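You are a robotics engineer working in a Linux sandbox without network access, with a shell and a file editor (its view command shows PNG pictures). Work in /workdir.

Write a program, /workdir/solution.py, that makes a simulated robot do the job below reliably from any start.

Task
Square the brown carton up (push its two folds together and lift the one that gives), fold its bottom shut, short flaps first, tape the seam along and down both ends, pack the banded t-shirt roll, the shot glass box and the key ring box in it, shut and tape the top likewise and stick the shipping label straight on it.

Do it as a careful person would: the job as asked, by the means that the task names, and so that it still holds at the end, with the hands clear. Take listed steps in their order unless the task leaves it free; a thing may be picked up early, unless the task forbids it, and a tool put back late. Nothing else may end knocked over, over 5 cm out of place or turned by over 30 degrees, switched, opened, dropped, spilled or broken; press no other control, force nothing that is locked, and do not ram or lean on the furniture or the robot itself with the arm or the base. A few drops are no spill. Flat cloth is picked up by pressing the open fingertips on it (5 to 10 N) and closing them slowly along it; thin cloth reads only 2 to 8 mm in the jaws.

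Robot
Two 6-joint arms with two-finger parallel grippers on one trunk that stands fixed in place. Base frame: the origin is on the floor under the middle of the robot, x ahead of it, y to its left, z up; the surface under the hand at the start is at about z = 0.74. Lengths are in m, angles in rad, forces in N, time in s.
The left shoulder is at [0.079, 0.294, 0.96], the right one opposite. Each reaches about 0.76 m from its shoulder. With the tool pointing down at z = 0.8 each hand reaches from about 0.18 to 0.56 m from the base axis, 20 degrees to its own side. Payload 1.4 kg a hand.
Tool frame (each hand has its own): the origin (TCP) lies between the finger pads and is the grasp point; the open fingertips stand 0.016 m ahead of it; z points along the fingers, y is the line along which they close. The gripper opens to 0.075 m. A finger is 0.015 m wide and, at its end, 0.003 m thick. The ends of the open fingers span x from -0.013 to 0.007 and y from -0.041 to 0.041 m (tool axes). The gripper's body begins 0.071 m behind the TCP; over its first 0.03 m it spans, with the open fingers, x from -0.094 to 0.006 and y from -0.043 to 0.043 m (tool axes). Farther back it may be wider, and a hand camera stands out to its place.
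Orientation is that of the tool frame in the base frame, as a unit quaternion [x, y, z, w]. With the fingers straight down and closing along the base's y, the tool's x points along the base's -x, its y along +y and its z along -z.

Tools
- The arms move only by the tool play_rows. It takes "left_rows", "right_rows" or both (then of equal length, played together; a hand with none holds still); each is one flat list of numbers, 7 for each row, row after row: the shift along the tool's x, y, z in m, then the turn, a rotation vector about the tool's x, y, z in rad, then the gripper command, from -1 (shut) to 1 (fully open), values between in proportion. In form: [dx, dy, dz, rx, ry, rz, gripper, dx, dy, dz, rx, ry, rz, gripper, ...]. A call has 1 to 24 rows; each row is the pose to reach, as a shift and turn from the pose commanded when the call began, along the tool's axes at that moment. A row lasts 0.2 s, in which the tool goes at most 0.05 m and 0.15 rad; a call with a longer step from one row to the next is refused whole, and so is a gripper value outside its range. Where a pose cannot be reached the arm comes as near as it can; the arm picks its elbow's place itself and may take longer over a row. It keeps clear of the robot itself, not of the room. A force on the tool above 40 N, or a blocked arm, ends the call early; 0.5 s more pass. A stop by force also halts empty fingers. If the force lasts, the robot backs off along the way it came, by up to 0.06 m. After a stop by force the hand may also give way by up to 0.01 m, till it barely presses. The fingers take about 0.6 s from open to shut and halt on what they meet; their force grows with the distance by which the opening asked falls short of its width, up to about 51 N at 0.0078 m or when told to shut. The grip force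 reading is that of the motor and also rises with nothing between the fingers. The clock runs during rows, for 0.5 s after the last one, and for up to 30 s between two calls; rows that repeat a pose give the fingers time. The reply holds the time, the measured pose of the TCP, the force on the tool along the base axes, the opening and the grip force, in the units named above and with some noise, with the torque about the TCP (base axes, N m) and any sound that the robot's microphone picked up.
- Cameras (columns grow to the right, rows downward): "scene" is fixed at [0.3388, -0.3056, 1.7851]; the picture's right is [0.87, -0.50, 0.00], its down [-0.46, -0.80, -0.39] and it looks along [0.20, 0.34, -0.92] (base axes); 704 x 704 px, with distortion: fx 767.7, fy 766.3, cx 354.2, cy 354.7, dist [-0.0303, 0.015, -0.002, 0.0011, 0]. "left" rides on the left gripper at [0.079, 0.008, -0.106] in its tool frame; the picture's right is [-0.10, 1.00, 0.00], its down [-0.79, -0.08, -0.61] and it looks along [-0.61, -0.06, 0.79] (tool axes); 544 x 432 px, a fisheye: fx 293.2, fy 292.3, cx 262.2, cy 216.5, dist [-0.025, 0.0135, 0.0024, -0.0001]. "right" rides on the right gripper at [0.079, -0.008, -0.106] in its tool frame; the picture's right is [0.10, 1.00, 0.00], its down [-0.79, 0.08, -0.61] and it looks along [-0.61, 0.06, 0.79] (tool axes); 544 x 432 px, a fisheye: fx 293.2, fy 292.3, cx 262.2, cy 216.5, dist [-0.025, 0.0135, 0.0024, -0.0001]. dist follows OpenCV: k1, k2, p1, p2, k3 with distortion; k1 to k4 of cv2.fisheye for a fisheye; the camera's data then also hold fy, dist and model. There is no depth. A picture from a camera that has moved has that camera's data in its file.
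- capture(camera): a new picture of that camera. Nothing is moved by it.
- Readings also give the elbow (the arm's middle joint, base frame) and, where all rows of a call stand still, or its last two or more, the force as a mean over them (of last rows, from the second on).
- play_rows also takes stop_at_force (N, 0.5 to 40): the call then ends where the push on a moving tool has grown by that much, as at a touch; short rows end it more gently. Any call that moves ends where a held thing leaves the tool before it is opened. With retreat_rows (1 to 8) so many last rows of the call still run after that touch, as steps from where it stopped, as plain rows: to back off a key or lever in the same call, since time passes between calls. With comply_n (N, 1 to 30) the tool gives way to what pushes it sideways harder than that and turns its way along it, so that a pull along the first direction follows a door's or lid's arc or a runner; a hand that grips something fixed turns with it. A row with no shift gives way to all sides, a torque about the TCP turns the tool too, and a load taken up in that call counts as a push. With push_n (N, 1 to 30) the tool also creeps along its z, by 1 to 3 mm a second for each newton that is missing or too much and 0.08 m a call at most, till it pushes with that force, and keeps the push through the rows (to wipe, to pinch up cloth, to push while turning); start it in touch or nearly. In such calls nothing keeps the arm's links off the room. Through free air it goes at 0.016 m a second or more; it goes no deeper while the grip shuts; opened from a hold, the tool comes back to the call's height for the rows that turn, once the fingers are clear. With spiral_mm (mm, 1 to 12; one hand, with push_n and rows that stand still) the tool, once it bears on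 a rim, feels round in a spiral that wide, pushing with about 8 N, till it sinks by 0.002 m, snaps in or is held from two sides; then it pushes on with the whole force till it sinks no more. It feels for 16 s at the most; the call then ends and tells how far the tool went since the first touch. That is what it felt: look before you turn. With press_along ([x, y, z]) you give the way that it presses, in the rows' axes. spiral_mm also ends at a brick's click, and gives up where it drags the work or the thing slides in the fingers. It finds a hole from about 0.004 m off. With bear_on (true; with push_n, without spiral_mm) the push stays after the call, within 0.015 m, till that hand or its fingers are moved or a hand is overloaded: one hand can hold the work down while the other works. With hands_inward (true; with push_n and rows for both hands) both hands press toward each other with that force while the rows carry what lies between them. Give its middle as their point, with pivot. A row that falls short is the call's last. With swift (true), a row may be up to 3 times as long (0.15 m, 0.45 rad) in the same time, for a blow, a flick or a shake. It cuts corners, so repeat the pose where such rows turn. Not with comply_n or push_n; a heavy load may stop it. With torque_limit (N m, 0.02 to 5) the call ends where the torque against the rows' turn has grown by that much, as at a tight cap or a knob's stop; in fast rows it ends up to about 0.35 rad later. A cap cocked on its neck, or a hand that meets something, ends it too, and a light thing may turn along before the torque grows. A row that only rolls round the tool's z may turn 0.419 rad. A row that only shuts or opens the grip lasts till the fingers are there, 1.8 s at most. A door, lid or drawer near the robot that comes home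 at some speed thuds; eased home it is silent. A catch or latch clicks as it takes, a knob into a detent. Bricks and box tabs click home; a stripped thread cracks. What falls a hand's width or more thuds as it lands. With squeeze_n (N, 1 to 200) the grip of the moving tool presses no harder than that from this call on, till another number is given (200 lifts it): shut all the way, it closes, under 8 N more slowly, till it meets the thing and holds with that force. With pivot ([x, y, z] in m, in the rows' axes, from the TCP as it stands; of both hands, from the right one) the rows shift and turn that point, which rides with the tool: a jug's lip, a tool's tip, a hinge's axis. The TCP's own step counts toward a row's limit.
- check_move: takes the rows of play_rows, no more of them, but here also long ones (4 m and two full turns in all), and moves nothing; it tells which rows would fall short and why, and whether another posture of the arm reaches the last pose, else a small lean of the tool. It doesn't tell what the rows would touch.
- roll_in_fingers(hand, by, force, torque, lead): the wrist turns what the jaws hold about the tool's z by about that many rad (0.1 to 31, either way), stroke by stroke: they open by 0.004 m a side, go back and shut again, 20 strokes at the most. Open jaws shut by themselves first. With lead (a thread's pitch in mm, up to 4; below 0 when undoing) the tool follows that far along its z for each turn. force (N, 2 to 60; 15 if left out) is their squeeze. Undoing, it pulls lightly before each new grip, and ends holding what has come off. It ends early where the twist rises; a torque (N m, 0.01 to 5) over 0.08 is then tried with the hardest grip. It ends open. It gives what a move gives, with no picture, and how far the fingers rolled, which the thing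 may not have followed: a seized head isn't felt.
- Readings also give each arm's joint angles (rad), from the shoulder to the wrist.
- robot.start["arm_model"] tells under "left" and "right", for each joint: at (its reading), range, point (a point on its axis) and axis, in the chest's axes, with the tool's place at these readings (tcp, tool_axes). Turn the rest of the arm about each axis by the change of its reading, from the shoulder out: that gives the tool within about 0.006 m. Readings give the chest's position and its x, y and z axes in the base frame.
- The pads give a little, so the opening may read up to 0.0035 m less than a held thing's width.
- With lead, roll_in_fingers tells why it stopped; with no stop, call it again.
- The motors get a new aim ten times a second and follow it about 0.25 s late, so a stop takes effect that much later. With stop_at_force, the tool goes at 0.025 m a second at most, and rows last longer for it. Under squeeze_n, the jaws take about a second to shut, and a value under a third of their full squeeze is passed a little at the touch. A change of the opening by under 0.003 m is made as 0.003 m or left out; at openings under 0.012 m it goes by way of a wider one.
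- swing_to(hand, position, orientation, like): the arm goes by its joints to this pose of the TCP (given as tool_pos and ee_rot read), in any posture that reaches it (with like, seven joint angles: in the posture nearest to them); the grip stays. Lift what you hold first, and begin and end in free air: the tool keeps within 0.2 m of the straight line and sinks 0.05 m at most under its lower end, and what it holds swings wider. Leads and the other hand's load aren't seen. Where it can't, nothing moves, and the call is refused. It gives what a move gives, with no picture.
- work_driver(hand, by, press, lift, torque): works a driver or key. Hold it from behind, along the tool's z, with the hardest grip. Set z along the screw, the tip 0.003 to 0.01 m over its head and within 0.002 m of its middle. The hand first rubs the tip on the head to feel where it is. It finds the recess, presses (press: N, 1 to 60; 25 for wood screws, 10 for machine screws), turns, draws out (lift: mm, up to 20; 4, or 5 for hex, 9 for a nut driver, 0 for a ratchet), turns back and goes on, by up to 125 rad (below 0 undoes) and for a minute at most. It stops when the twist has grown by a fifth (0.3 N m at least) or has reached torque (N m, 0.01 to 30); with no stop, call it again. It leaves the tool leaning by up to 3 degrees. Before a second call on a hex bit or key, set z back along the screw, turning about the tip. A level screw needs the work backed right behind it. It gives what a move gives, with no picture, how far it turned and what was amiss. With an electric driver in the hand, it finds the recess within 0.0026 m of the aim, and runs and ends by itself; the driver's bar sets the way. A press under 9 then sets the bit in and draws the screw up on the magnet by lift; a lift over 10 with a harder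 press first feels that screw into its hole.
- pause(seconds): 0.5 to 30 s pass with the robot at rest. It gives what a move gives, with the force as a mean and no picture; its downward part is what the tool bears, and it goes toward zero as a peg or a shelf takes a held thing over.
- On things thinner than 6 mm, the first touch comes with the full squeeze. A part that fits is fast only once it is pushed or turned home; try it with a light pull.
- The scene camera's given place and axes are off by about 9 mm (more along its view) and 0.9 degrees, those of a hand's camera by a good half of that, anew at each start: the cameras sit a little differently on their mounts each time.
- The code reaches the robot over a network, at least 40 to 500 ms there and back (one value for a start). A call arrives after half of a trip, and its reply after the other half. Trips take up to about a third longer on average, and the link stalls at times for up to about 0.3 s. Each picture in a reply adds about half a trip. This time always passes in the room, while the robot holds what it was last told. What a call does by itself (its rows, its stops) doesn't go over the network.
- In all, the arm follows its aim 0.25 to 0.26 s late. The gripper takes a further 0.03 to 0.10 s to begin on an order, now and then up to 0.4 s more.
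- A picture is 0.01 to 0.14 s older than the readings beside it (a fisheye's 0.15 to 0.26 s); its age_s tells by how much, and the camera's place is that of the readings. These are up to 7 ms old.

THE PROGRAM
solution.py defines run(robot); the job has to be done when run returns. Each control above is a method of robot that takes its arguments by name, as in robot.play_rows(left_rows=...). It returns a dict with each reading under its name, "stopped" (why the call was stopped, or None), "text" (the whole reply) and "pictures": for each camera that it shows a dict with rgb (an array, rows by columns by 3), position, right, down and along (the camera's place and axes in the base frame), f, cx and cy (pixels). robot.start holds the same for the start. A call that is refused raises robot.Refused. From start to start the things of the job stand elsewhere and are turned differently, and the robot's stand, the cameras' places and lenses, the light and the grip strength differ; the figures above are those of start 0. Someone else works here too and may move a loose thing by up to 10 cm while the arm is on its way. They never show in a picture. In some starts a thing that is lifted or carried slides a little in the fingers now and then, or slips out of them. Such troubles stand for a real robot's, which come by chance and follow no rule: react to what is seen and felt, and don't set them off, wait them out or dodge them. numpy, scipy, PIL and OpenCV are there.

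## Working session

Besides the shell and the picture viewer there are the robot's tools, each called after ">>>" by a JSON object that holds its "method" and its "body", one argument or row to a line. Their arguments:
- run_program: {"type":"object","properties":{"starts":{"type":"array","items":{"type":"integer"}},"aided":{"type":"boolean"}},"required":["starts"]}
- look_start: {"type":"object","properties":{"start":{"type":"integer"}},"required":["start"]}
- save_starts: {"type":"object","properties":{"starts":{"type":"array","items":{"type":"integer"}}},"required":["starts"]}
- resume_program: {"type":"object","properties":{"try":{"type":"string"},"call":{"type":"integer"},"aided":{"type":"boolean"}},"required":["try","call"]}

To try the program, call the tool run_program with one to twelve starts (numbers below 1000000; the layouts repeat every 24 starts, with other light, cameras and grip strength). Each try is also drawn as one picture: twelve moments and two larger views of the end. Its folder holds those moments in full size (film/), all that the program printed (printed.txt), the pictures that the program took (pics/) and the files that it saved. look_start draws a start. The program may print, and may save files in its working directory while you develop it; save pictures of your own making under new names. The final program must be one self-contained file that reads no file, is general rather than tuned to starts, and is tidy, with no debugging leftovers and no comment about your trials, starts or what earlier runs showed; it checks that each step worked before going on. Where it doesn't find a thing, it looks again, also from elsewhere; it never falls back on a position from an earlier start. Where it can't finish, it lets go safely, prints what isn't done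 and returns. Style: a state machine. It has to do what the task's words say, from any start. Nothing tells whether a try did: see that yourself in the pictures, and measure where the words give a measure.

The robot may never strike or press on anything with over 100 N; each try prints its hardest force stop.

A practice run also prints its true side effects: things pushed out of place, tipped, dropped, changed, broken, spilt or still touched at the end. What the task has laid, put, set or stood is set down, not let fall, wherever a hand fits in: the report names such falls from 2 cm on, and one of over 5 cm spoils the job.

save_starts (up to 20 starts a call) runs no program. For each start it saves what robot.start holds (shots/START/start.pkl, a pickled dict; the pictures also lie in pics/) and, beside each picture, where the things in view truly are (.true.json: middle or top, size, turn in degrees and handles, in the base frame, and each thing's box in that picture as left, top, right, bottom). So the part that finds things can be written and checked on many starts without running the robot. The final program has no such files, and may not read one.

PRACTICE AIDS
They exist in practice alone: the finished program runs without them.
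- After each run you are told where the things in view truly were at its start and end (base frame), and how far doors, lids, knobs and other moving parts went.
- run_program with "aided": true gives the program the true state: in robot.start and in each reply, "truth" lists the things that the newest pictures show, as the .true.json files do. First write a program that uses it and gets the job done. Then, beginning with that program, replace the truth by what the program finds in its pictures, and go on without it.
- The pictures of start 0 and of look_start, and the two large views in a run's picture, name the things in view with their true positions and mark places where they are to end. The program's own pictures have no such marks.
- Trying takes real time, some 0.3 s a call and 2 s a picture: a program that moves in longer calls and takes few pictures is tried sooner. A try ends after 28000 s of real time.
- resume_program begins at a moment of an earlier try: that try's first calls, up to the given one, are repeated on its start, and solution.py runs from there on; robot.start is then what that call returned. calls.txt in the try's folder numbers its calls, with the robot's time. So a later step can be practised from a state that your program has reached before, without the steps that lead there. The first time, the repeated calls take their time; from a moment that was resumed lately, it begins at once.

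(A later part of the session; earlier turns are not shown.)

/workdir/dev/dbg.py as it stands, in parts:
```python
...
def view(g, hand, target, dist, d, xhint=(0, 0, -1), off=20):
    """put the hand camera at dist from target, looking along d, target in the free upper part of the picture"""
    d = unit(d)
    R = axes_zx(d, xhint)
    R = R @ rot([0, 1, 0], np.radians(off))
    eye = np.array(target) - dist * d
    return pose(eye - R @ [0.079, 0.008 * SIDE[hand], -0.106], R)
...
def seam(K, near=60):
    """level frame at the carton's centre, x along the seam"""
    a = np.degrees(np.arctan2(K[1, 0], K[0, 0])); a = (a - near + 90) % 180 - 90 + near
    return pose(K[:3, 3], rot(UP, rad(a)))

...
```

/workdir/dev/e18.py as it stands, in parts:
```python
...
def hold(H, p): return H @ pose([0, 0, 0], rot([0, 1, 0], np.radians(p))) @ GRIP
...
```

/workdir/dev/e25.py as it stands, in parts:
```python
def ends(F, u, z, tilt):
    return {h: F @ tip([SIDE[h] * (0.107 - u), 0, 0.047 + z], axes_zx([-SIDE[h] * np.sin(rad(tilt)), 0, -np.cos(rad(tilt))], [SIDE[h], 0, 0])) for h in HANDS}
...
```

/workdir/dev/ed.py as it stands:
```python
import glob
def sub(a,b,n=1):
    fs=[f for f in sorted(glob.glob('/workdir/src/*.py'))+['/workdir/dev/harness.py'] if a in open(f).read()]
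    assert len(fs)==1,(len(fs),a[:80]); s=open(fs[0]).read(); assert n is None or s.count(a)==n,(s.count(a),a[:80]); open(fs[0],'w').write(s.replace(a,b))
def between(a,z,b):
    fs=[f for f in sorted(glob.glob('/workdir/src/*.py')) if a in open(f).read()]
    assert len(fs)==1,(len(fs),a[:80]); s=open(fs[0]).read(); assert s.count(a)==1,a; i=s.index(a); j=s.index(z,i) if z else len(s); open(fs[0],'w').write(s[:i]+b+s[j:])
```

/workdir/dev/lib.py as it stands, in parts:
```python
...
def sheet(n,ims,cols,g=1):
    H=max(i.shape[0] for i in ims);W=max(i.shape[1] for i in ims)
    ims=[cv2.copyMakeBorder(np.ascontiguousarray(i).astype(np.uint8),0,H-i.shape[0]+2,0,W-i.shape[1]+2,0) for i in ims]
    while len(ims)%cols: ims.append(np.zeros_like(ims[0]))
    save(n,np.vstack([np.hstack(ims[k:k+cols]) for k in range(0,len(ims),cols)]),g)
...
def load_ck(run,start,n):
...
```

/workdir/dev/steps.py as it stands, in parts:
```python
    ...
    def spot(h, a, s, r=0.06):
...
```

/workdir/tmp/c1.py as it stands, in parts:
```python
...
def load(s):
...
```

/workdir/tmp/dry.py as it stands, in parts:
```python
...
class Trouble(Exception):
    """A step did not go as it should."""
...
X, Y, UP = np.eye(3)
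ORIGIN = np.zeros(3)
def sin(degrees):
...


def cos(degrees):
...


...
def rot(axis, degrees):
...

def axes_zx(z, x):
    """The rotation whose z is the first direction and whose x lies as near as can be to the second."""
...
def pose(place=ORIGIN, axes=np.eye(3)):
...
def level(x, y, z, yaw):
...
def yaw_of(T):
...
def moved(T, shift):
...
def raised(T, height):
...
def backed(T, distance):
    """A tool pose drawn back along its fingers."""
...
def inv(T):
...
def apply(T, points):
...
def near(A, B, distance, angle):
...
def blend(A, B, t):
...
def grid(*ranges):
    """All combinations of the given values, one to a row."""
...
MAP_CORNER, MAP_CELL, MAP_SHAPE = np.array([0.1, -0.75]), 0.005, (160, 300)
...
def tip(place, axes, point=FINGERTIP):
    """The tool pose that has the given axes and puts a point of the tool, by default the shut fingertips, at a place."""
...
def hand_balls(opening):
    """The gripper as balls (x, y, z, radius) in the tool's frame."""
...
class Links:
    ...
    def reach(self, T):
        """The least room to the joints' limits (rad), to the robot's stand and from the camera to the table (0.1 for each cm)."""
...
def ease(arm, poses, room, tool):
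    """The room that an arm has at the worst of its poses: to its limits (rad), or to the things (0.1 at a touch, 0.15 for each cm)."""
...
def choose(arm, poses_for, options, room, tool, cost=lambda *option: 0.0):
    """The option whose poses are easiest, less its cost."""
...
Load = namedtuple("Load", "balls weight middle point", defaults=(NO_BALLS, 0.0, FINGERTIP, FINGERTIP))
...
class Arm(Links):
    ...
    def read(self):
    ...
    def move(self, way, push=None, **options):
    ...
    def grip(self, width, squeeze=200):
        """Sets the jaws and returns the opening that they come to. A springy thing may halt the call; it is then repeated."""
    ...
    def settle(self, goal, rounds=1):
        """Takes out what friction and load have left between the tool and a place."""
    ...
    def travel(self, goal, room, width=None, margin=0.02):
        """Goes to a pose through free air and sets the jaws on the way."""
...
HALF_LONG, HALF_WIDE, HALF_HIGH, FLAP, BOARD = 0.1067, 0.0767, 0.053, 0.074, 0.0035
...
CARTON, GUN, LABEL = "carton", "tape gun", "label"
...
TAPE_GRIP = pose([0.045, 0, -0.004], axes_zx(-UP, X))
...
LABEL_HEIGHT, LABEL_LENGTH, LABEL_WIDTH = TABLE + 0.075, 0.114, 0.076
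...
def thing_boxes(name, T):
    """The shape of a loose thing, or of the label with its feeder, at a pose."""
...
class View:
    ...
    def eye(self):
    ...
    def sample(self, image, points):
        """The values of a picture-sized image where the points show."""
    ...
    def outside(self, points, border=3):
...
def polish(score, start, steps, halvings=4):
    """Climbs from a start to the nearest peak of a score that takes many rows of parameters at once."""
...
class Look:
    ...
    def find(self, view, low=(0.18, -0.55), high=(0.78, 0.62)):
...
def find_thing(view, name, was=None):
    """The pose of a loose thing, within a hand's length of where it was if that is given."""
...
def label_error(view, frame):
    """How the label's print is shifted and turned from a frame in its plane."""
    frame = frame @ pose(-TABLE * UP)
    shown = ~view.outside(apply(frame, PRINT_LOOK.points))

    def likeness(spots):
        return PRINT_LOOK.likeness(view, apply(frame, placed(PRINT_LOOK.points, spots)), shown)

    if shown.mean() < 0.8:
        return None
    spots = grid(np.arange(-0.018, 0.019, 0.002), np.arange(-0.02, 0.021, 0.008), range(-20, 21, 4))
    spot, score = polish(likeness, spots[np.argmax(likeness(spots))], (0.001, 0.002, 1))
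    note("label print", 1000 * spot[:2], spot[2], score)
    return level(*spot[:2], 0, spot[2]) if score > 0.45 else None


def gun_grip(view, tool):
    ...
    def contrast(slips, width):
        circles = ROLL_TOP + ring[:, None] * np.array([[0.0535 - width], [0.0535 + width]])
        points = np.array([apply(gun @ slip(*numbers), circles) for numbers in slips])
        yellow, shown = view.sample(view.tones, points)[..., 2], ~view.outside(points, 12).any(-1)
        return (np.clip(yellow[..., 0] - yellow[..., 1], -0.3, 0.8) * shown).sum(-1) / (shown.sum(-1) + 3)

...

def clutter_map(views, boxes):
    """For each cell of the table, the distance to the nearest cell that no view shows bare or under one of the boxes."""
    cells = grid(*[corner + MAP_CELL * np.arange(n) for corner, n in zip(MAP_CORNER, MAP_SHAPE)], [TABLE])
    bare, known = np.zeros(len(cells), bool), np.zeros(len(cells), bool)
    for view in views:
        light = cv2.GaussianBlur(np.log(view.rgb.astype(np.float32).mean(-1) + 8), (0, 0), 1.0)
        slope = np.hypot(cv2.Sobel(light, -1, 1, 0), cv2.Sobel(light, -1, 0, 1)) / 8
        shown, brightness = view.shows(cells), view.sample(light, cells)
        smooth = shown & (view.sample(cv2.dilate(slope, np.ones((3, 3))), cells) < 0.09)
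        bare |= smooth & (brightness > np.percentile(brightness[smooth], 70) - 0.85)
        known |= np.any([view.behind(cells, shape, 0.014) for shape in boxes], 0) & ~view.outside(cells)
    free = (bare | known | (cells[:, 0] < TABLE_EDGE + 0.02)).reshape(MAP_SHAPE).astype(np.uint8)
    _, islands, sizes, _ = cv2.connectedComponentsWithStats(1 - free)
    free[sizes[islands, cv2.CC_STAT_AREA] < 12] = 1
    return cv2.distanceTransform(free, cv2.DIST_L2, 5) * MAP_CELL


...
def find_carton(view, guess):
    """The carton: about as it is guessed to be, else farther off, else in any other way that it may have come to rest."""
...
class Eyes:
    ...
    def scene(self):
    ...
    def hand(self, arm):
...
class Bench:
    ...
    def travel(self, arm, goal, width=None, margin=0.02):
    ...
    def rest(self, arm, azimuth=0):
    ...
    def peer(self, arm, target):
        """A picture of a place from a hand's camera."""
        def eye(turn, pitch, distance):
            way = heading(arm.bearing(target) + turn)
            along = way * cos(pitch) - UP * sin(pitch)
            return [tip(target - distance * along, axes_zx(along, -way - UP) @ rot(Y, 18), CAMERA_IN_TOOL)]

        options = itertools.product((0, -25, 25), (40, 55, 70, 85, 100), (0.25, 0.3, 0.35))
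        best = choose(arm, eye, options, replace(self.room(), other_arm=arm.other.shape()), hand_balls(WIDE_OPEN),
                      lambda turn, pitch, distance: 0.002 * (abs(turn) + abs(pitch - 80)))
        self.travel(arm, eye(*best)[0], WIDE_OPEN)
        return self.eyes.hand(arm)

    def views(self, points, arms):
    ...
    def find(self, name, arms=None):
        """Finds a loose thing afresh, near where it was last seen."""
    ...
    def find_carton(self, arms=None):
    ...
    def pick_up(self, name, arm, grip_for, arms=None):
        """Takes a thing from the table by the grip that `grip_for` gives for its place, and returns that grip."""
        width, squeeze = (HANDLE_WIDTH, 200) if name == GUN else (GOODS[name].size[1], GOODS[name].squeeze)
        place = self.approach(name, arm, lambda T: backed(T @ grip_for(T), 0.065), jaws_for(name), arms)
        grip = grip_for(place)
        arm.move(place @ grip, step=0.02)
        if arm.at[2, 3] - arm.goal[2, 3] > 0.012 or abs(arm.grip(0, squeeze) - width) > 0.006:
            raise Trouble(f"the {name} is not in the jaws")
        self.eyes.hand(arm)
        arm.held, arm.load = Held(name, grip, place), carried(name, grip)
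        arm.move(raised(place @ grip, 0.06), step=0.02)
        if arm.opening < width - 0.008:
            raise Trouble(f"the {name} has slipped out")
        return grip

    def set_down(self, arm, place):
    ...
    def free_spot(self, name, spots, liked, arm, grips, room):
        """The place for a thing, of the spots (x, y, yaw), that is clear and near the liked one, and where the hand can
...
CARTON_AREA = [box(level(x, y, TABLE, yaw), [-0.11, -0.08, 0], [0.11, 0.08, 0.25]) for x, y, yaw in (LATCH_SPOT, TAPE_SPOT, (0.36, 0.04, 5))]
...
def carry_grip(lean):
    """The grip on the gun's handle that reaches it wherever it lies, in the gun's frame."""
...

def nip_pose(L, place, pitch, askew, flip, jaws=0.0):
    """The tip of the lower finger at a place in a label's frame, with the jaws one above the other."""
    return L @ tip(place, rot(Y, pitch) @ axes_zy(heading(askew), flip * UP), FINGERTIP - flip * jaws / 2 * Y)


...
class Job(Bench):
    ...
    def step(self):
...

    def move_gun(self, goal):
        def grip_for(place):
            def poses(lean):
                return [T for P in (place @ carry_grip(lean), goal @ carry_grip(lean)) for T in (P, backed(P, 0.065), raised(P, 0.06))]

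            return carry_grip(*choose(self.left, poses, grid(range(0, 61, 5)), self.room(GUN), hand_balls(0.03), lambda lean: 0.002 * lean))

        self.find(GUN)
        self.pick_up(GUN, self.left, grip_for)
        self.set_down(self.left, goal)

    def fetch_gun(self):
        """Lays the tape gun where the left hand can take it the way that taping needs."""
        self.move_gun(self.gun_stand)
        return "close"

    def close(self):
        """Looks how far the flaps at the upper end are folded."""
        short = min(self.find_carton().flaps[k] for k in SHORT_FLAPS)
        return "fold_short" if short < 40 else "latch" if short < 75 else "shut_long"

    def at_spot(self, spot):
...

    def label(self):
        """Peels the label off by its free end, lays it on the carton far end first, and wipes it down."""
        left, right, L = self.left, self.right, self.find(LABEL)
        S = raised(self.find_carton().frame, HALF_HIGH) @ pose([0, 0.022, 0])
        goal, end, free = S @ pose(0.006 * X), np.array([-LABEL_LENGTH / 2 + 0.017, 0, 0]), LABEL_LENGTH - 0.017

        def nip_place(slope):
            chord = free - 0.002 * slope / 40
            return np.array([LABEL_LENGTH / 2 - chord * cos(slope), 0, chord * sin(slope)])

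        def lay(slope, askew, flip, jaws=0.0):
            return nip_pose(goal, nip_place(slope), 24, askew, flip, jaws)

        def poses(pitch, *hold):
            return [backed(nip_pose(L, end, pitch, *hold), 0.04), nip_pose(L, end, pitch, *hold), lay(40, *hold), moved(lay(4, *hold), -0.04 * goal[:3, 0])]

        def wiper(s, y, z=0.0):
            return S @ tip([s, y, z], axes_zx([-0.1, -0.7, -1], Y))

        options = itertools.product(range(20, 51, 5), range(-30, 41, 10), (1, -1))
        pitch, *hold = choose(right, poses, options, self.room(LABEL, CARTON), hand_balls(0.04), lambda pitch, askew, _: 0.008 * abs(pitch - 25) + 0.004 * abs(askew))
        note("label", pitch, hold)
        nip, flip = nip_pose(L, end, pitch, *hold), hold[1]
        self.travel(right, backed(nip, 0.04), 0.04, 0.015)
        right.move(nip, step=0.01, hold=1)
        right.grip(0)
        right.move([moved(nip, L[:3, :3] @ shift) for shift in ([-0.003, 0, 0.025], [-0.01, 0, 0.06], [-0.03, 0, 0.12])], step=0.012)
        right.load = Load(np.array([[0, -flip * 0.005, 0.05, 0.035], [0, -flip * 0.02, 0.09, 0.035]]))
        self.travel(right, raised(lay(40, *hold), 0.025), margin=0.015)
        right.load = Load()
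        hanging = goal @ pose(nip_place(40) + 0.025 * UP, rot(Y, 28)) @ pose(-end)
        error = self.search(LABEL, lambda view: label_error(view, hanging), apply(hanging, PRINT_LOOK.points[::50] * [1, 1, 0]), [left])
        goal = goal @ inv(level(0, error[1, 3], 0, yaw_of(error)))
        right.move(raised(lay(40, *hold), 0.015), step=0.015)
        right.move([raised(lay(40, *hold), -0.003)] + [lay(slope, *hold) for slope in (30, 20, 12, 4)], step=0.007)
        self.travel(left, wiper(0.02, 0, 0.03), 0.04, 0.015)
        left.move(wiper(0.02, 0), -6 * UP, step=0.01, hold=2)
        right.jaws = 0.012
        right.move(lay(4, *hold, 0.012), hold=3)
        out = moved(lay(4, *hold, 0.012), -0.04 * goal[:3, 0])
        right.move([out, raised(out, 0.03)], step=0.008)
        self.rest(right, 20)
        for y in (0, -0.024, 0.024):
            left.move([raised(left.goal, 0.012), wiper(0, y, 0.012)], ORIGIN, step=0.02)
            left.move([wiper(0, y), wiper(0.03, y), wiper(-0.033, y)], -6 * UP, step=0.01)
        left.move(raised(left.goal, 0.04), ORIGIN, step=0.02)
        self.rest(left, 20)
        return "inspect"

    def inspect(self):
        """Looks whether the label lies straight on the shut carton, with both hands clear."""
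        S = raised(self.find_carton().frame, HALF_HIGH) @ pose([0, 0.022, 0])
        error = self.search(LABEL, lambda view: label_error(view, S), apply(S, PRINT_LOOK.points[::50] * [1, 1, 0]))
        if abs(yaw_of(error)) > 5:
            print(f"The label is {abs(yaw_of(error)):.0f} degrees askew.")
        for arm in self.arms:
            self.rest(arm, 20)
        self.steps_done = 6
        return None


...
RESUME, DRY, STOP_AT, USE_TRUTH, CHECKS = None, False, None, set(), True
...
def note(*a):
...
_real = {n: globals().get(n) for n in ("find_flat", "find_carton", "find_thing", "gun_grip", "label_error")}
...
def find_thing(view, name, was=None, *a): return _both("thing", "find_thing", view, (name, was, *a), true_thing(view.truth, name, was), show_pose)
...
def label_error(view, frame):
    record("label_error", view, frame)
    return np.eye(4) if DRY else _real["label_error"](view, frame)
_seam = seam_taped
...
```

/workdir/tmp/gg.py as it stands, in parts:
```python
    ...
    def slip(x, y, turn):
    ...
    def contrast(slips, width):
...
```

```bash
cd /workdir; cat > tmp/e.py <<'E'
exec(open('/workdir/dev/ed.py').read())
sub('''    return level(*spot[:2], 0, spot[2]) if score > 0.45 else None''','''    return level(*spot[:2], 0, spot[2]) if score > 0.4 and np.abs(spot[:2]).max() < 0.024 else None''')
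between('''        yellow, shown = view.sample(view.tones, points)[..., 2]''','''def clutter_map''','''        step, shown = np.diff(view.sample(view.tones, points), axis=-2)[..., 0, :], ~view.outside(points, 12).any(-1)
        return (np.clip(np.abs(step[..., 0]) - step[..., 2], -0.3, 0.6) * shown).sum(-1) / (shown.sum(-1) + 3)

    slips = grid(np.linspace(-0.018, 0.018, 13), (-0.002, 0.001), range(-15, 16, 3))
    best = slips[np.argmax(contrast(slips, 0.002))]
    for width in (0.001, 0.0005, 0.00025):
        best = polish(lambda tries: contrast(tries, width), best, (width, width, 1000 * width), 3)[0]
    if contrast([best], 0.001)[0] < 0.36:
        raise Trouble("the tape gun does not sit in the hand as it should")
    return inv(slip(*best)) @ TAPE_GRIP


''')
sub('''        self.eyes.hand(arm)
        arm.held, arm.load''','''        arm.held, arm.load''')
between('''    def move_gun(self, goal):''','''    def fetch_gun''','''    def move_gun(self, goal):
        """Carries the gun to a place, with a change of grip on the way if no one grip suits both ends."""
        left, room, grips = self.left, self.room(GUN), [carry_grip(lean) for lean in range(0, 61, 5)]

        def eases(place):
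            poses = [[T, backed(T, 0.065), raised(T, 0.06)] for T in place @ grips]
            return np.minimum(ease(left, poses, room, hand_balls(0.03)), 0.35) - 0.002 * np.arange(len(grips))

        for _ in range(4):
            place, stop = self.find(GUN), goal
            if near(place, goal, 0.02, 8):
                return
            here, there = eases(place), eases(goal)
            if np.minimum(here, there).max() < min(0.2, here.max() - 0.05, there.max() - 0.05):
                spots = grid(np.arange(0.42, 0.6, 0.015), np.arange(0.2, 0.37, 0.015), np.arange(0, 71, 10))
                stop = self.free_spot(GUN, spots, blend(place, goal, 0.5), left, [[grips[np.argmax(end)]] for end in (here, there)], room)
            self.pick_up(GUN, left, lambda T: grips[np.argmax(np.minimum(eases(T), eases(stop)))])
            self.set_down(left, stop)
        raise Trouble("the tape gun does not get to its place")

''')
between('''    def label(self):''','''    def inspect''','''    def label(self):
        """Peels the label off by its free end, lays it on the carton far end first, and holds it while the fingers slide out."""
        left, right, S = self.left, self.right, label_spot(self.find_carton())
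        if label_error(self.view, S) is not None:
            return "wipe"
        L, goal = self.find(LABEL), S @ pose(-0.002 * X)
        end, free = np.array([-LABEL_LENGTH / 2 + 0.017, 0, 0]), LABEL_LENGTH - 0.017

        def nip_place(slope):
            chord = free - 0.002 * slope / 40
            return np.array([LABEL_LENGTH / 2 - chord * cos(slope), 0, chord * sin(slope)])

        def lay(slope, askew, flip, jaws=0.0):
            return nip_pose(goal, nip_place(slope), 24, askew, flip, jaws)

        def way_in(*option):
            return [backed(nip_pose(L, end, *option), back) for back in (0.04, 0)]

        holds = [hold for hold in itertools.product(range(-30, 41, 10), (1, -1))
                 if right.reach([lay(40, *hold), moved(lay(4, *hold), -0.04 * goal[:3, 0])]).min() > 0.12]
        pitch, *hold = choose(right, way_in, [(pitch, *hold) for pitch in range(20, 56, 5) for hold in holds], self.room(LABEL), hand_balls(0.04),
                              lambda pitch, askew, _: 0.006 * abs(pitch - 25) + 0.004 * abs(askew))
        note("label", pitch, hold)
        (before, nip), flip = way_in(pitch, *hold), hold[1]
        self.rest(left, 20)
        self.travel(right, before, 0.04, 0.015)
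        right.move(nip, step=0.01, hold=1)
        right.settle(nip)
        right.grip(0)
        right.move([moved(nip, L[:3, :3] @ shift) for shift in ([-0.003, 0, 0.025], [-0.01, 0, 0.06], [-0.03, 0, 0.12])], step=0.012)
        right.load = Load(np.array([[0, -flip * 0.005, 0.05, 0.035], [0, -flip * 0.02, 0.09, 0.035]]))
        self.travel(right, raised(lay(40, *hold), 0.025), margin=0.015)
        right.load, view = Load(), self.eyes.scene()
        error = label_error(view, goal @ pose(nip_place(40) + 0.025 * UP, rot(Y, 28)) @ pose(-end))
        if error is not None:
            goal = goal @ inv(level(0, error[1, 3], 0, yaw_of(error)))
        elif find_thing(view, LABEL, L) is not None:
            raise Trouble("the label has stayed on its feeder")
        right.move(raised(lay(40, *hold), 0.015), step=0.015)
        right.move([raised(lay(40, *hold), -0.003)] + [lay(slope, *hold) for slope in (30, 20, 12, 4)], step=0.007)
        self.travel(left, wiper_pose(S, 0.015, 0, 0.03), 0.04, 0.015)
        left.move(wiper_pose(S, 0.015, 0), -6 * UP, step=0.01, hold=2)
        right.jaws = 0.012
        right.move(lay(4, *hold, 0.012), hold=3)
        out = moved(lay(4, *hold, 0.012), -0.04 * goal[:3, 0])
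        right.move([out, raised(out, 0.03)], step=0.008)
        self.rest(right, 20)
        left.move(raised(left.goal, 0.012), ORIGIN, step=0.02)
        return "wipe"

    def wipe(self):
        """Wipes the label down from its middle outward."""
        left, S = self.left, label_spot(self.carton)
        self.rest(self.right, 20)
        self.travel(left, wiper_pose(S, 0, 0, 0.012), 0.04, 0.015)
        for y in (0, -0.024, 0.024):
            left.move(wiper_pose(S, 0, y, 0.012), step=0.02)
            left.move([wiper_pose(S, s, y) for s in (0, 0.032, -0.032)], -6 * UP, step=0.01)
            left.move(raised(left.goal, 0.012), ORIGIN, step=0.02)
        self.rest(left, 20)
        return "inspect"

''')
sub('''        S = raised(self.find_carton().frame, HALF_HIGH) @ pose([0, 0.022, 0])
        error = self.search''','''        S = label_spot(self.find_carton())
        error = self.search''')
sub('''def nip_pose(''','''def label_spot(carton):
    """The frame in which the label is to lie: along the carton's top, a little beside the seam."""
    return raised(carton.frame, HALF_HIGH) @ pose([0, 0.022, 0])


def wiper_pose(S, s, y, z=0.0):
    return S @ tip([s, y, z], axes_zx([-0.1, -0.7, -1], Y))


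def nip_pose(''')
sub('''    return np.eye(4) if DRY else _real["label_error"](view, frame)''','''    return (None if JOB.state == "label" else np.eye(4)) if DRY else _real["label_error"](view, frame)''')
E
python3 tmp/e.py; python3 - <<'E'
s=open('/workdir/dev/dryrun').read()
s=s.replace("    if was is not None: return was\n","    if was is not None: return None if name==LABEL and JOB.right.opening<0.01 and JOB.state=='label' and sys._getframe(1).f_code.co_name=='label' else was\n")
open('/workdir/dev/dryrun','w').write(s)
E
X="SHOW=('label','spot')" timeout 580 dev/dryall 0 3 22 12 5 17
```

```text
start 0 [0. 0.]
    spot tape gun [ 0.52  0.27 80.  ] 0.026 0.26
    spot t-shirt roll [0.3  0.32 0.  ] 0.04 0.3
    !!CLUTTER park 1540:pick_up right -0.007
    !!CLUTTER park 1540:grip<pick_up right -0.007
    spot shot glass box [  0.3   -0.28 150.  ] 0.036 0.37
    spot key ring box [  0.26  -0.36 165.  ] 0.025 0.21
    label 50 [30, -1]
start 3 [ 0.  -0.1]
    spot tape gun [ 0.565  0.225 50.   ] 0.015 -0.04
    spot t-shirt roll [  0.3   0.3 165. ] 0.03 0.26
    spot shot glass box [  0.28  -0.36 -15.  ] 0.031 0.24
    spot key ring box [   0.36   -0.44 -135.  ] 0.035 0.23
    !!REACH fetch_gun 1725:travel<travel<set_down<move_gun left 0.02 [0.096 1.306 0.38  1.337 1.802 0.977] [0.584 0.248 0.815]
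    ** TROUBLE tape #198 the left hand cannot reach ['tape:1879', 'pick_up:1279', 'approach:1268']
    == END tape #198 t=387
start 22 [-0.05  0.  ]
    spot tape gun [ 0.505  0.285 70.   ] 0.025 0.26
    spot shot glass box [ 0.28 -0.32 30.  ] 0.046 0.26
    spot key ring box [ 0.28 -0.42 15.  ] 0.039 0.22
    !!HIT turn_over 1979:travel<travel right label -0.002
    label 40 [20, -1]
start 12 [ 0.   -0.15]
    spot tape gun [ 0.58  0.24 60.  ] 0.025 0.14
    spot t-shirt roll [0.34 0.26 0.  ] 0.045 0.2
    spot shot glass box [   0.34   -0.42 -135.  ] 0.029 0.26
    spot key ring box [  0.26  -0.36 135.  ] 0.026 0.22
    !!HIT turn_over 1979:travel<travel left t-shirt roll -0.0
    !!HIT turn_over 1980: left t-shirt roll -0.0
    label 25 [0, -1]
start 5 [-0.05  0.05]
    spot tape gun [ 0.49   0.285 80.   ] 0.03 0.3
    spot t-shirt roll [ 0.28  0.32 60.  ] 0.034 0.47
    !!CLUTTER park 1540:pick_up right -0.013
    !!CLUTTER park 1540:grip<pick_up right -0.013
    spot shot glass box [   0.28   -0.3  -180.  ] 0.051 0.33
    spot key ring box [   0.28   -0.4  -180.  ] 0.05 0.23
    !!CLUTTER turn_over 1979:travel<travel right -0.003
    label 40 [20, -1]
start 17 [ 0.  -0.1]
    spot tape gun [ 0.55  0.24 60.  ] 0.018 0.05
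    spot shot glass box [   0.26   -0.36 -180.  ] 0.025 0.24
    spot key ring box [   0.32   -0.44 -180.  ] 0.033 0.28
    label 40 [0, -1]
```

```bash
cd /workdir; cat > tmp/m.py <<'E'
exec(open('/workdir/dev/lib.py').read())
MAPS=pickle.load(open('/workdir/tmp/maps.pkl','rb')); print(sorted(MAPS))
def draw(cl,things):
    im=np.zeros(MAP_SHAPE+(3,),np.uint8)+200; im[cl<0.001]=(60,60,60); im=cv2.resize(im,None,fx=2,fy=2,interpolation=cv2.INTER_NEAREST)
    for bs,c in things:
        for T,h in bs:
            p=apply(T,np.array([[1,1,0],[1,-1,0],[-1,-1,0],[-1,1,0]])*h)[:,:2]; p=((p-MAP_CORNER)/MAP_CELL*2)[:,::-1]
            cv2.polylines(im,[p.astype(np.int32)],True,c,1)
    return im[::-1,::-1]
j=load_ck(86,3,503)
ims=[draw(j['clutter'],[(thing_boxes(GUN,j['gun_stand']),(255,0,0)),(CARTON_AREA,(150,90,0))])]
for s in (3,12,17): ims.append(draw(MAPS[s][0],[(CARTON_AREA,(150,90,0))]))
sheet('a',ims,2)
E
python3 tmp/m.py
```

```text
[0, 1, 2, 3, 4, 5, 6, 7, 8, 9, 10, 11]Traceback (most recent call last):
  File "/workdir/tmp/m.py", line 12, in <module>
    for s in (3,12,17): ims.append(draw(MAPS[s][0],[(CARTON_AREA,(150,90,0))]))
                                        ~~~~^^^
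KeyError: 12
```

View /workdir/tmp/a.png

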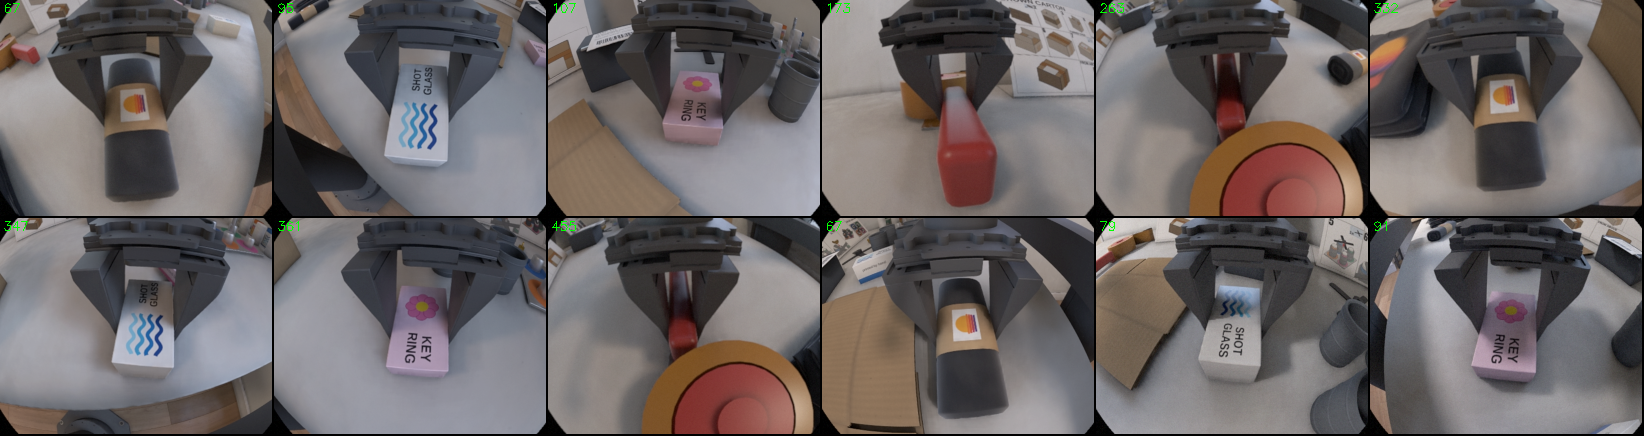

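```bash
cd /workdir
dev/build MAX_TROUBLES=6
```

```text
(no output)
```

>>> {"method": "run_program", "body": {
  "starts": [24,27,1,2,4,6,10,11,12,13,17,22],
  "aided": true
}}

```text
start 24: the program ran to its end; ended at 1096 s after 559 calls; force stops 0; side effects: none; picture: runs/087_start24/film.png
truly, at the start (base frame, m): banded t-shirt roll middle [0.368, 0.309, 0.76], turned 27.0 degrees; brown carton inside top [0.519, 0.143, 0.818], turned -118.0 degrees; shot glass box middle [0.532, -0.226, 0.762], turned -144.0 degrees; key ring box middle [0.299, -0.115, 0.753], turned 166.0 degrees; shipping label middle [0.698, -0.099, 0.815], turned -119.0 degrees; silicone wrap middle [0.472, -0.398, 0.772], turned -90.0 degrees; brown carton back bottom flap middle [0.41, 0.031, 0.751], turned to 0.0 degrees (shut 90.0, open 0.0); silicone wrap middle [0.472, -0.315, 0.772], turned -90.0 degrees; brown carton front bottom flap middle [0.48, 0.164, 0.742], turned to 0.0 degrees (shut 90.0, open 0.0); brown carton left bottom flap middle [0.497, 0.189, 0.748], turned to 0.0 degrees (shut 90.0, open 0.0); brown carton right bottom flap middle [0.4, 0.003, 0.744], turned to -0.0 degrees (shut 90.0, open 0.0); silicone wrap middle [0.555, -0.398, 0.772], turned -90.0 degrees; oven rack middle [0.532, -0.54, 0.799], turned -90.0 degrees; white shot glass middle [0.467, -0.676, 0.78], turned -90.0 degrees; silicone wrap middle [0.555, -0.315, 0.772], turned -90.0 degrees; brown carton back wall middle [0.489, -0.01, 0.751], turned to 178.0 degrees (shut 90.0, open 0.0)
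truly, at the end (base frame, m): brown carton middle [0.387, 0.081, 0.792], turned 25.0 degrees; shipping label middle [0.413, 0.033, 0.846], turned -63.0 degrees; folded printed t-shirt middle [0.388, 0.566, 0.792], turned -90.0 degrees; silicone wrap middle [0.472, -0.398, 0.772], turned -90.0 degrees; folded printed t-shirt middle [0.394, 0.56, 0.771], turned -89.0 degrees; silicone wrap middle [0.472, -0.315, 0.772], turned -90.0 degrees; folded printed t-shirt middle [0.397, 0.565, 0.75], turned -91.0 degrees; silicone wrap middle [0.555, -0.398, 0.772], turned -90.0 degrees; silicone wrap middle [0.555, -0.315, 0.772], turned -90.0 degrees; oven rack middle [0.532, -0.54, 0.799], turned -90.0 degrees; brown carton front top flap middle [0.403, 0.047, 0.843], turned to 90.2 degrees (shut 90.0, open 0.0); white shot glass middle [0.467, -0.676, 0.78], turned -90.0 degrees; brown carton left top flap middle [0.358, -0.017, 0.839], turned to 89.9 degrees (shut 90.0, open 0.0); brown carton left wall middle [0.323, -0.034, 0.792], turned to 89.7 degrees (shut 90.0, open 0.0); brown carton right top flap middle [0.482, 0.041, 0.839], turned to 89.9 degrees (shut 90.0, open 0.0); brown carton back top flap middle [0.437, -0.023, 0.843], turned to 90.1 degrees (shut 90.0, open 0.0)
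truly, parts that move: brown carton back bottom flap turns from 90 (shut) to 0 (open) degrees: 0 at the start, -5.7 to 90.3 on the way, 90 at the end; brown carton front bottom flap turns from 90 (shut) to 0 (open) degrees: 0 at the start, -4.5 to 90.3 on the way, 90 at the end; brown carton left bottom flap turns from 90 (shut) to 0 (open) degrees: 0 at the start, -1.4 to 97.3 on the way, 89.7 at the end; brown carton right bottom flap turns from 90 (shut) to 0 (open) degrees: -0 at the start, -1.3 to 97 on the way, 89.7 at the end; brown carton back wall turns from 90 (shut) to 0 (open) degrees: 178 at the start, 45 to 178 on the way, 90.3 at the end; brown carton right wall turns from 90 (shut) to 0 (open) degrees: 2 at the start, 2 to 135 on the way, 89.7 at the end; brown carton right top flap turns from 90 (shut) to 0 (open) degrees: -0 at the start, -2.5 to 95.8 on the way, 89.9 at the end; brown carton back top flap turns from 90 (shut) to 0 (open) degrees: 0 at the start, -0.9 to 90.3 on the way, 90.1 at the end
square_up: the carton has not stayed square

start 27: the program ran to its end; ended at 1084 s after 572 calls; force stops 0; side effects: none; picture: runs/087_start27/film.png
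truly, at the start (base frame, m): brown carton middle [0.499, 0.015, 0.742], turned -82.0 degrees; banded t-shirt roll middle [0.341, 0.232, 0.76], turned -50.0 degrees; brown carton inside top [0.455, 0.008, 0.818], turned -82.0 degrees; shot glass box middle [0.315, -0.15, 0.762], turned 37.0 degrees; key ring box middle [0.55, -0.323, 0.753], turned 132.0 degrees; shipping label middle [0.696, -0.292, 0.815], turned -102.0 degrees; brown carton back bottom flap middle [0.433, -0.146, 0.751], turned to 0.0 degrees (shut 90.0, open 0.0); brown carton left bottom flap middle [0.411, 0.032, 0.748], turned to 0.0 degrees (shut 90.0, open 0.0); brown carton front bottom flap middle [0.411, 0.002, 0.742], turned to 0.0 degrees (shut 90.0, open 0.0); brown carton back wall middle [0.521, -0.133, 0.751], turned to 178.0 degrees (shut 90.0, open 0.0); silicone wrap middle [0.472, -0.415, 0.772], turned -90.0 degrees; brown carton left wall middle [0.495, 0.045, 0.748], turned to 2.0 degrees (shut 90.0, open 0.0); silicone wrap middle [0.555, -0.415, 0.772], turned -90.0 degrees; brown carton back top flap middle [0.609, -0.12, 0.751], turned to 0.0 degrees (shut 90.0, open 0.0); silicone wrap middle [0.472, -0.498, 0.772], turned -90.0 degrees; silicone wrap middle [0.555, -0.498, 0.772], turned -90.0 degrees
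truly, at the end (base frame, m): brown carton middle [0.388, 0.083, 0.792], turned 25.0 degrees; shipping label middle [0.413, 0.033, 0.845], turned -66.0 degrees; folded printed t-shirt middle [0.388, 0.466, 0.792], turned -90.0 degrees; folded printed t-shirt middle [0.394, 0.46, 0.771], turned -89.0 degrees; folded printed t-shirt middle [0.397, 0.464, 0.75], turned -91.0 degrees; silicone wrap middle [0.472, -0.415, 0.772], turned -90.0 degrees; silicone wrap middle [0.472, -0.498, 0.772], turned -90.0 degrees; silicone wrap middle [0.555, -0.415, 0.772], turned -90.0 degrees; silicone wrap middle [0.555, -0.498, 0.772], turned -90.0 degrees; brown carton front top flap middle [0.404, 0.048, 0.843], turned to 90.3 degrees (shut 90.0, open 0.0); brown carton left top flap middle [0.359, -0.015, 0.839], turned to 89.9 degrees (shut 90.0, open 0.0); brown carton left wall middle [0.324, -0.032, 0.792], turned to 89.4 degrees (shut 90.0, open 0.0); brown carton back top flap middle [0.438, -0.021, 0.843], turned to 90.1 degrees (shut 90.0, open 0.0); brown carton back wall middle [0.454, -0.056, 0.792], turned to 90.6 degrees (shut 90.0, open 0.0); brown carton right top flap middle [0.483, 0.042, 0.839], turned to 89.9 degrees (shut 90.0, open 0.0); oven rack middle [0.532, -0.64, 0.799], turned -90.0 degrees
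truly, parts that move: brown carton back bottom flap turns from 90 (shut) to 0 (open) degrees: 0 at the start, -22.6 to 90.3 on the way, 90 at the end; brown carton left bottom flap turns from 90 (shut) to 0 (open) degrees: 0 at the start, -1.5 to 106 on the way, 89.7 at the end; brown carton front bottom flap turns from 90 (shut) to 0 (open) degrees: 0 at the start, -7.4 to 90.3 on the way, 90 at the end; brown carton back wall turns from 90 (shut) to 0 (open) degrees: 178 at the start, 45 to 178 on the way, 90.6 at the end; brown carton left wall turns from 90 (shut) to 0 (open) degrees: 2 at the start, 2 to 135 on the way, 89.4 at the end; brown carton back top flap turns from 90 (shut) to 0 (open) degrees: 0 at the start, -6.2 to 90.3 on the way, 90.1 at the end; brown carton left top flap turns from 90 (shut) to 0 (open) degrees: 0 at the start, 0 to 92.1 on the way, 89.9 at the end; brown carton front top flap turns from 90 (shut) to 0 (open) degrees: 0 at the start, -2.9 to 90.3 on the way, 90.3 at the end
shut_long: a long flap is not down

start 1: the program ran to its end; ended at 1177 s after 434 calls; force stops 0; side effects: none; picture: runs/087_start1/film.png
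truly, at the start (base frame, m): banded t-shirt roll middle [0.426, 0.372, 0.76], turned 81.0 degrees; brown carton inside top [0.511, 0.166, 0.818], turned -107.0 degrees; shot glass box middle [0.591, -0.168, 0.762], turned -99.0 degrees; key ring box middle [0.406, -0.133, 0.753], turned -25.0 degrees; shipping label middle [0.681, -0.152, 0.815], turned -90.0 degrees; white shot glass middle [0.467, -0.626, 0.78], turned -90.0 degrees; silicone wrap middle [0.472, -0.348, 0.772], turned -90.0 degrees; oven rack middle [0.532, -0.49, 0.799], turned -90.0 degrees; brown carton left bottom flap middle [0.481, 0.207, 0.748], turned to 0.0 degrees (shut 90.0, open 0.0); silicone wrap middle [0.555, -0.348, 0.772], turned -90.0 degrees; brown carton front bottom flap middle [0.468, 0.179, 0.742], turned to 0.0 degrees (shut 90.0, open 0.0); silicone wrap middle [0.472, -0.265, 0.772], turned -90.0 degrees; brown carton back bottom flap middle [0.424, 0.036, 0.751], turned to 0.0 degrees (shut 90.0, open 0.0); white shot glass middle [0.613, -0.626, 0.78], turned -90.0 degrees; silicone wrap middle [0.555, -0.265, 0.772], turned -90.0 degrees; brown carton left wall middle [0.562, 0.182, 0.748], turned to 2.0 degrees (shut 90.0, open 0.0)
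truly, at the end (base frame, m): brown carton middle [0.418, 0.104, 0.866], turned -158.0 degrees; banded t-shirt roll middle [0.301, 0.32, 0.76], turned 0.0 degrees; shot glass box middle [0.278, -0.318, 0.762], turned 0.0 degrees; key ring box middle [0.26, -0.418, 0.753], turned 60.0 degrees; shipping label middle [0.681, -0.152, 0.815], turned -90.0 degrees; brown carton back bottom flap middle [0.465, -0.011, 0.94], turned to 51.5 degrees (shut 90.0, open 0.0); brown carton front bottom flap middle [0.43, 0.076, 0.941], turned to 51.6 degrees (shut 90.0, open 0.0); brown carton left bottom flap middle [0.511, 0.059, 0.915], turned to 87.1 degrees (shut 90.0, open 0.0); brown carton right bottom flap middle [0.384, 0.006, 0.915], turned to 87.1 degrees (shut 90.0, open 0.0); brown carton back wall middle [0.476, -0.039, 0.866], turned to 90.2 degrees (shut 90.0, open 0.0); brown carton right wall middle [0.348, -0.008, 0.866], turned to 89.8 degrees (shut 90.0, open 0.0); brown carton back top flap middle [0.474, -0.033, 0.777], turned to 8.1 degrees (shut 90.0, open 0.0); brown carton left top flap middle [0.546, 0.073, 0.781], turned to 0.0 degrees (shut 90.0, open 0.0); brown carton right top flap middle [0.348, -0.008, 0.781], turned to 0.0 degrees (shut 90.0, open 0.0); brown carton front top flap middle [0.418, 0.103, 0.778], turned to 1.3 degrees (shut 90.0, open 0.0); silicone wrap middle [0.472, -0.265, 0.772], turned -90.0 degrees
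truly, parts that move: brown carton left bottom flap turns from 90 (shut) to 0 (open) degrees: 0 at the start, -2.2 to 93.2 on the way, 87.1 at the end; brown carton front bottom flap turns from 90 (shut) to 0 (open) degrees: 0 at the start, -7.3 to 90.3 on the way, 51.6 at the end; brown carton back bottom flap turns from 90 (shut) to 0 (open) degrees: 0 at the start, -5.9 to 90.3 on the way, 51.5 at the end; brown carton left wall turns from 90 (shut) to 0 (open) degrees: 2 at the start, 2 to 135 on the way, 89.8 at the end; brown carton right bottom flap turns from 90 (shut) to 0 (open) degrees: -0 at the start, -0.4 to 93.6 on the way, 87.1 at the end; brown carton right wall turns from 90 (shut) to 0 (open) degrees: 2 at the start, 2 to 135 on the way, 89.8 at the end; brown carton back wall turns from 90 (shut) to 0 (open) degrees: 178 at the start, 45 to 178 on the way, 90.2 at the end; brown carton right top flap turns from 90 (shut) to 0 (open) degrees: -0 at the start, -0 to -0 on the way, 0 at the end
tape: stopped in row 10 (left hand): the arm was blocked; the commanded pose is now the measured one
shut_long: a long flap is not down
shut_long: a long flap is not down
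shut_long: a long flap is not down
latch: the flap is not in the jaws
shut_long: a long flap is not down
Not done: fold and tape the bottom; pack the goods; fold and tape the top; put the tape gun back; stick the label on

start 2: the program ran to its end; ended at 954 s after 445 calls; force stops 0; side effects: none; picture: runs/087_start2/film.png
truly, at the start (base frame, m): banded t-shirt roll middle [0.31, 0.284, 0.76], turned -67.0 degrees; brown carton inside top [0.416, 0.046, 0.818], turned -74.0 degrees; shot glass box middle [0.509, -0.247, 0.762], turned 134.0 degrees; key ring box middle [0.267, -0.152, 0.753], turned 75.0 degrees; shipping label middle [0.649, -0.244, 0.815], turned -104.0 degrees; brown carton left bottom flap middle [0.369, 0.064, 0.748], turned to 0.0 degrees (shut 90.0, open 0.0); silicone wrap middle [0.422, -0.448, 0.772], turned -90.0 degrees; brown carton front bottom flap middle [0.374, 0.034, 0.742], turned to 0.0 degrees (shut 90.0, open 0.0); brown carton left wall middle [0.45, 0.088, 0.748], turned to 2.0 degrees (shut 90.0, open 0.0); oven rack middle [0.482, -0.59, 0.799], turned -90.0 degrees; white shot glass middle [0.417, -0.726, 0.78], turned -90.0 degrees; silicone wrap middle [0.422, -0.365, 0.772], turned -90.0 degrees; silicone wrap middle [0.505, -0.448, 0.772], turned -90.0 degrees; brown carton left top flap middle [0.532, 0.112, 0.748], turned to 0.0 degrees (shut 90.0, open 0.0); brown carton front top flap middle [0.544, 0.084, 0.742], turned to 0.0 degrees (shut 90.0, open 0.0); silicone wrap middle [0.505, -0.365, 0.772], turned -90.0 degrees
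truly, at the end (base frame, m): brown carton middle [0.388, 0.05, 0.866], turned -157.0 degrees; banded t-shirt roll middle [0.306, 0.319, 0.76], turned -1.0 degrees; brown carton inside top [0.419, -0.02, 0.911], turned -157.0 degrees; shot glass box middle [0.262, -0.315, 0.762], turned -120.0 degrees; key ring box middle [0.323, -0.397, 0.753], turned -90.0 degrees; shipping label middle [0.649, -0.244, 0.815], turned -104.0 degrees; red tape gun middle [0.535, 0.362, 0.769], turned 67.0 degrees; silicone wrap middle [0.422, -0.365, 0.772], turned -90.0 degrees; brown carton right wall middle [0.321, -0.063, 0.866], turned to 89.6 degrees (shut 90.0, open 0.0); brown carton right bottom flap middle [0.356, -0.048, 0.915], turned to 87.3 degrees (shut 90.0, open 0.0); folded printed t-shirt middle [0.344, 0.51, 0.771], turned -89.0 degrees; folded printed t-shirt middle [0.338, 0.516, 0.792], turned -90.0 degrees; folded printed t-shirt middle [0.347, 0.514, 0.75], turned -91.0 degrees; brown carton back bottom flap middle [0.437, -0.064, 0.941], turned to 51.5 degrees (shut 90.0, open 0.0); brown carton left wall middle [0.517, 0.022, 0.866], turned to 89.6 degrees (shut 90.0, open 0.0); brown carton back wall middle [0.449, -0.091, 0.866], turned to 90.4 degrees (shut 90.0, open 0.0)
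truly, parts that move: brown carton left bottom flap turns from 90 (shut) to 0 (open) degrees: 0 at the start, -1.3 to 100.4 on the way, 87.3 at the end; brown carton front bottom flap turns from 90 (shut) to 0 (open) degrees: 0 at the start, -6.9 to 90.3 on the way, 52.1 at the end; brown carton left wall turns from 90 (shut) to 0 (open) degrees: 2 at the start, 2 to 135 on the way, 89.6 at the end; brown carton left top flap turns from 90 (shut) to 0 (open) degrees: 0 at the start, 0 to 0 on the way, 0 at the end; brown carton front top flap turns from 90 (shut) to 0 (open) degrees: 0 at the start, 0 to 1.4 on the way, 0.7 at the end; brown carton back bottom flap turns from 90 (shut) to 0 (open) degrees: 0 at the start, -12.6 to 90.3 on the way, 51.5 at the end; brown carton right bottom flap turns from 90 (shut) to 0 (open) degrees: -0 at the start, -0.3 to 93.9 on the way, 87.3 at the end; brown carton back wall turns from 90 (shut) to 0 (open) degrees: 178 at the start, 45 to 178 on the way, 90.4 at the end
park: stopped in row 3 (right hand): the held thing left the tool; the commanded pose is now the measured one
tape: stopped in row 10 (left hand): the arm was blocked; the commanded pose is now the measured one
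tape: stopped in row 1 (left hand): the arm was blocked; the commanded pose is now the measured one
tape: stopped in row 10 (left hand): the arm was blocked; the commanded pose is now the measured one
shut_long: a pose was out of reach
tape: stopped in row 10 (left hand): the arm was blocked; the commanded pose is now the measured one
Not done: fold and tape the bottom; pack the goods; fold and tape the top; put the tape gun back; stick the label on

start 4: the program ran to its end; ended at 1227 s after 540 calls; force stops 0; side effects: none; picture: runs/087_start4/film.png
truly, at the start (base frame, m): brown carton middle [0.483, 0.122, 0.742], turned -61.0 degrees; banded t-shirt roll middle [0.435, 0.366, 0.76], turned 175.0 degrees; brown carton inside top [0.444, 0.1, 0.818], turned -61.0 degrees; shot glass box middle [0.583, -0.215, 0.762], turned -84.0 degrees; key ring box middle [0.385, -0.162, 0.753], turned 72.0 degrees; shipping label middle [0.712, -0.179, 0.815], turned -84.0 degrees; brown carton left bottom flap middle [0.394, 0.106, 0.748], turned to 0.0 degrees (shut 90.0, open 0.0); brown carton front bottom flap middle [0.406, 0.078, 0.742], turned to 0.0 degrees (shut 90.0, open 0.0); brown carton left wall middle [0.468, 0.148, 0.748], turned to 2.0 degrees (shut 90.0, open 0.0); silicone wrap middle [0.472, -0.398, 0.772], turned -90.0 degrees; silicone wrap middle [0.472, -0.315, 0.772], turned -90.0 degrees; brown carton left top flap middle [0.542, 0.19, 0.748], turned to 0.0 degrees (shut 90.0, open 0.0); brown carton back bottom flap middle [0.479, -0.053, 0.751], turned to 0.0 degrees (shut 90.0, open 0.0); silicone wrap middle [0.555, -0.398, 0.772], turned -90.0 degrees; white shot glass middle [0.467, -0.676, 0.78], turned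 -90.0 degrees; brown carton front top flap middle [0.561, 0.165, 0.742], turned to 0.0 degrees (shut 90.0, open 0.0)
truly, at the end (base frame, m): brown carton middle [0.39, 0.083, 0.792], turned 25.0 degrees; shipping label middle [0.414, 0.035, 0.845], turned -65.0 degrees; silicone wrap middle [0.472, -0.398, 0.772], turned -90.0 degrees; folded printed t-shirt middle [0.388, 0.566, 0.792], turned -90.0 degrees; silicone wrap middle [0.472, -0.315, 0.772], turned -90.0 degrees; folded printed t-shirt middle [0.394, 0.56, 0.771], turned -89.0 degrees; folded printed t-shirt middle [0.397, 0.565, 0.75], turned -91.0 degrees; silicone wrap middle [0.555, -0.398, 0.772], turned -90.0 degrees; silicone wrap middle [0.555, -0.315, 0.772], turned -90.0 degrees; oven rack middle [0.532, -0.54, 0.799], turned -90.0 degrees; brown carton front top flap middle [0.406, 0.049, 0.843], turned to 90.2 degrees (shut 90.0, open 0.0); white shot glass middle [0.467, -0.676, 0.78], turned -90.0 degrees; brown carton left top flap middle [0.361, -0.015, 0.839], turned to 89.9 degrees (shut 90.0, open 0.0); brown carton left wall middle [0.327, -0.031, 0.792], turned to 89.4 degrees (shut 90.0, open 0.0); brown carton right top flap middle [0.486, 0.043, 0.839], turned to 89.9 degrees (shut 90.0, open 0.0); brown carton back wall middle [0.457, -0.055, 0.792], turned to 90.6 degrees (shut 90.0, open 0.0)
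truly, parts that move: brown carton left bottom flap turns from 90 (shut) to 0 (open) degrees: 0 at the start, 0 to 104.4 on the way, 89.7 at the end; brown carton front bottom flap turns from 90 (shut) to 0 (open) degrees: 0 at the start, -4.5 to 90.3 on the way, 90 at the end; brown carton left wall turns from 90 (shut) to 0 (open) degrees: 2 at the start, 2 to 135 on the way, 89.4 at the end; brown carton left top flap turns from 90 (shut) to 0 (open) degrees: 0 at the start, -1.1 to 95.8 on the way, 89.9 at the end; brown carton back bottom flap turns from 90 (shut) to 0 (open) degrees: 0 at the start, -17.8 to 90.3 on the way, 90 at the end; brown carton front top flap turns from 90 (shut) to 0 (open) degrees: 0 at the start, -2.8 to 90.3 on the way, 90.2 at the end; brown carton right bottom flap turns from 90 (shut) to 0 (open) degrees: -0 at the start, -1.8 to 93.3 on the way, 89.7 at the end; brown carton back wall turns from 90 (shut) to 0 (open) degrees: 178 at the start, 45 to 178 on the way, 90.6 at the end

start 6: the program ran to its end; ended at 1142 s after 568 calls; force stops 0; side effects: none; picture: runs/087_start6/film.png
truly, at the start (base frame, m): brown carton middle [0.447, 0.187, 0.742], turned -12.0 degrees; banded t-shirt roll middle [0.422, 0.402, 0.76], turned -89.0 degrees; brown carton inside top [0.438, 0.143, 0.818], turned -12.0 degrees; shot glass box middle [0.529, -0.164, 0.762], turned 93.0 degrees; key ring box middle [0.233, -0.015, 0.753], turned -16.0 degrees; shipping label middle [0.644, -0.137, 0.815], turned -82.0 degrees; brown carton left wall middle [0.418, 0.193, 0.748], turned to 2.0 degrees (shut 90.0, open 0.0); brown carton left top flap middle [0.436, 0.276, 0.748], turned to 0.0 degrees (shut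 90.0, open 0.0); brown carton left bottom flap middle [0.4, 0.111, 0.748], turned to 0.0 degrees (shut 90.0, open 0.0); silicone wrap middle [0.422, -0.348, 0.772], turned -90.0 degrees; brown carton front top flap middle [0.466, 0.274, 0.742], turned to 0.0 degrees (shut 90.0, open 0.0); brown carton front bottom flap middle [0.428, 0.1, 0.742], turned to 0.0 degrees (shut 90.0, open 0.0); silicone wrap middle [0.422, -0.265, 0.772], turned -90.0 degrees; oven rack middle [0.482, -0.49, 0.799], turned -90.0 degrees; white shot glass middle [0.417, -0.626, 0.78], turned -90.0 degrees; silicone wrap middle [0.505, -0.348, 0.772], turned -90.0 degrees
truly, at the end (base frame, m): brown carton middle [0.396, 0.085, 0.792], turned 24.0 degrees; shipping label middle [0.419, 0.035, 0.845], turned -65.0 degrees; silicone wrap middle [0.422, -0.348, 0.772], turned -90.0 degrees; silicone wrap middle [0.422, -0.265, 0.772], turned -90.0 degrees; folded printed t-shirt middle [0.338, 0.616, 0.792], turned -90.0 degrees; folded printed t-shirt middle [0.344, 0.61, 0.771], turned -89.0 degrees; silicone wrap middle [0.505, -0.348, 0.772], turned -90.0 degrees; oven rack middle [0.482, -0.49, 0.799], turned -90.0 degrees; folded printed t-shirt middle [0.347, 0.614, 0.75], turned -91.0 degrees; silicone wrap middle [0.505, -0.265, 0.772], turned -90.0 degrees; white shot glass middle [0.417, -0.626, 0.78], turned -90.0 degrees; brown carton front top flap middle [0.412, 0.05, 0.843], turned to 90.2 degrees (shut 90.0, open 0.0); brown carton left top flap middle [0.366, -0.013, 0.839], turned to 89.9 degrees (shut 90.0, open 0.0); brown carton left wall middle [0.331, -0.029, 0.792], turned to 89.5 degrees (shut 90.0, open 0.0); brown carton right top flap middle [0.491, 0.043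, 0.839], turned to 89.9 degrees (shut 90.0, open 0.0); white shot glass middle [0.563, -0.626, 0.78], turned -90.0 degrees
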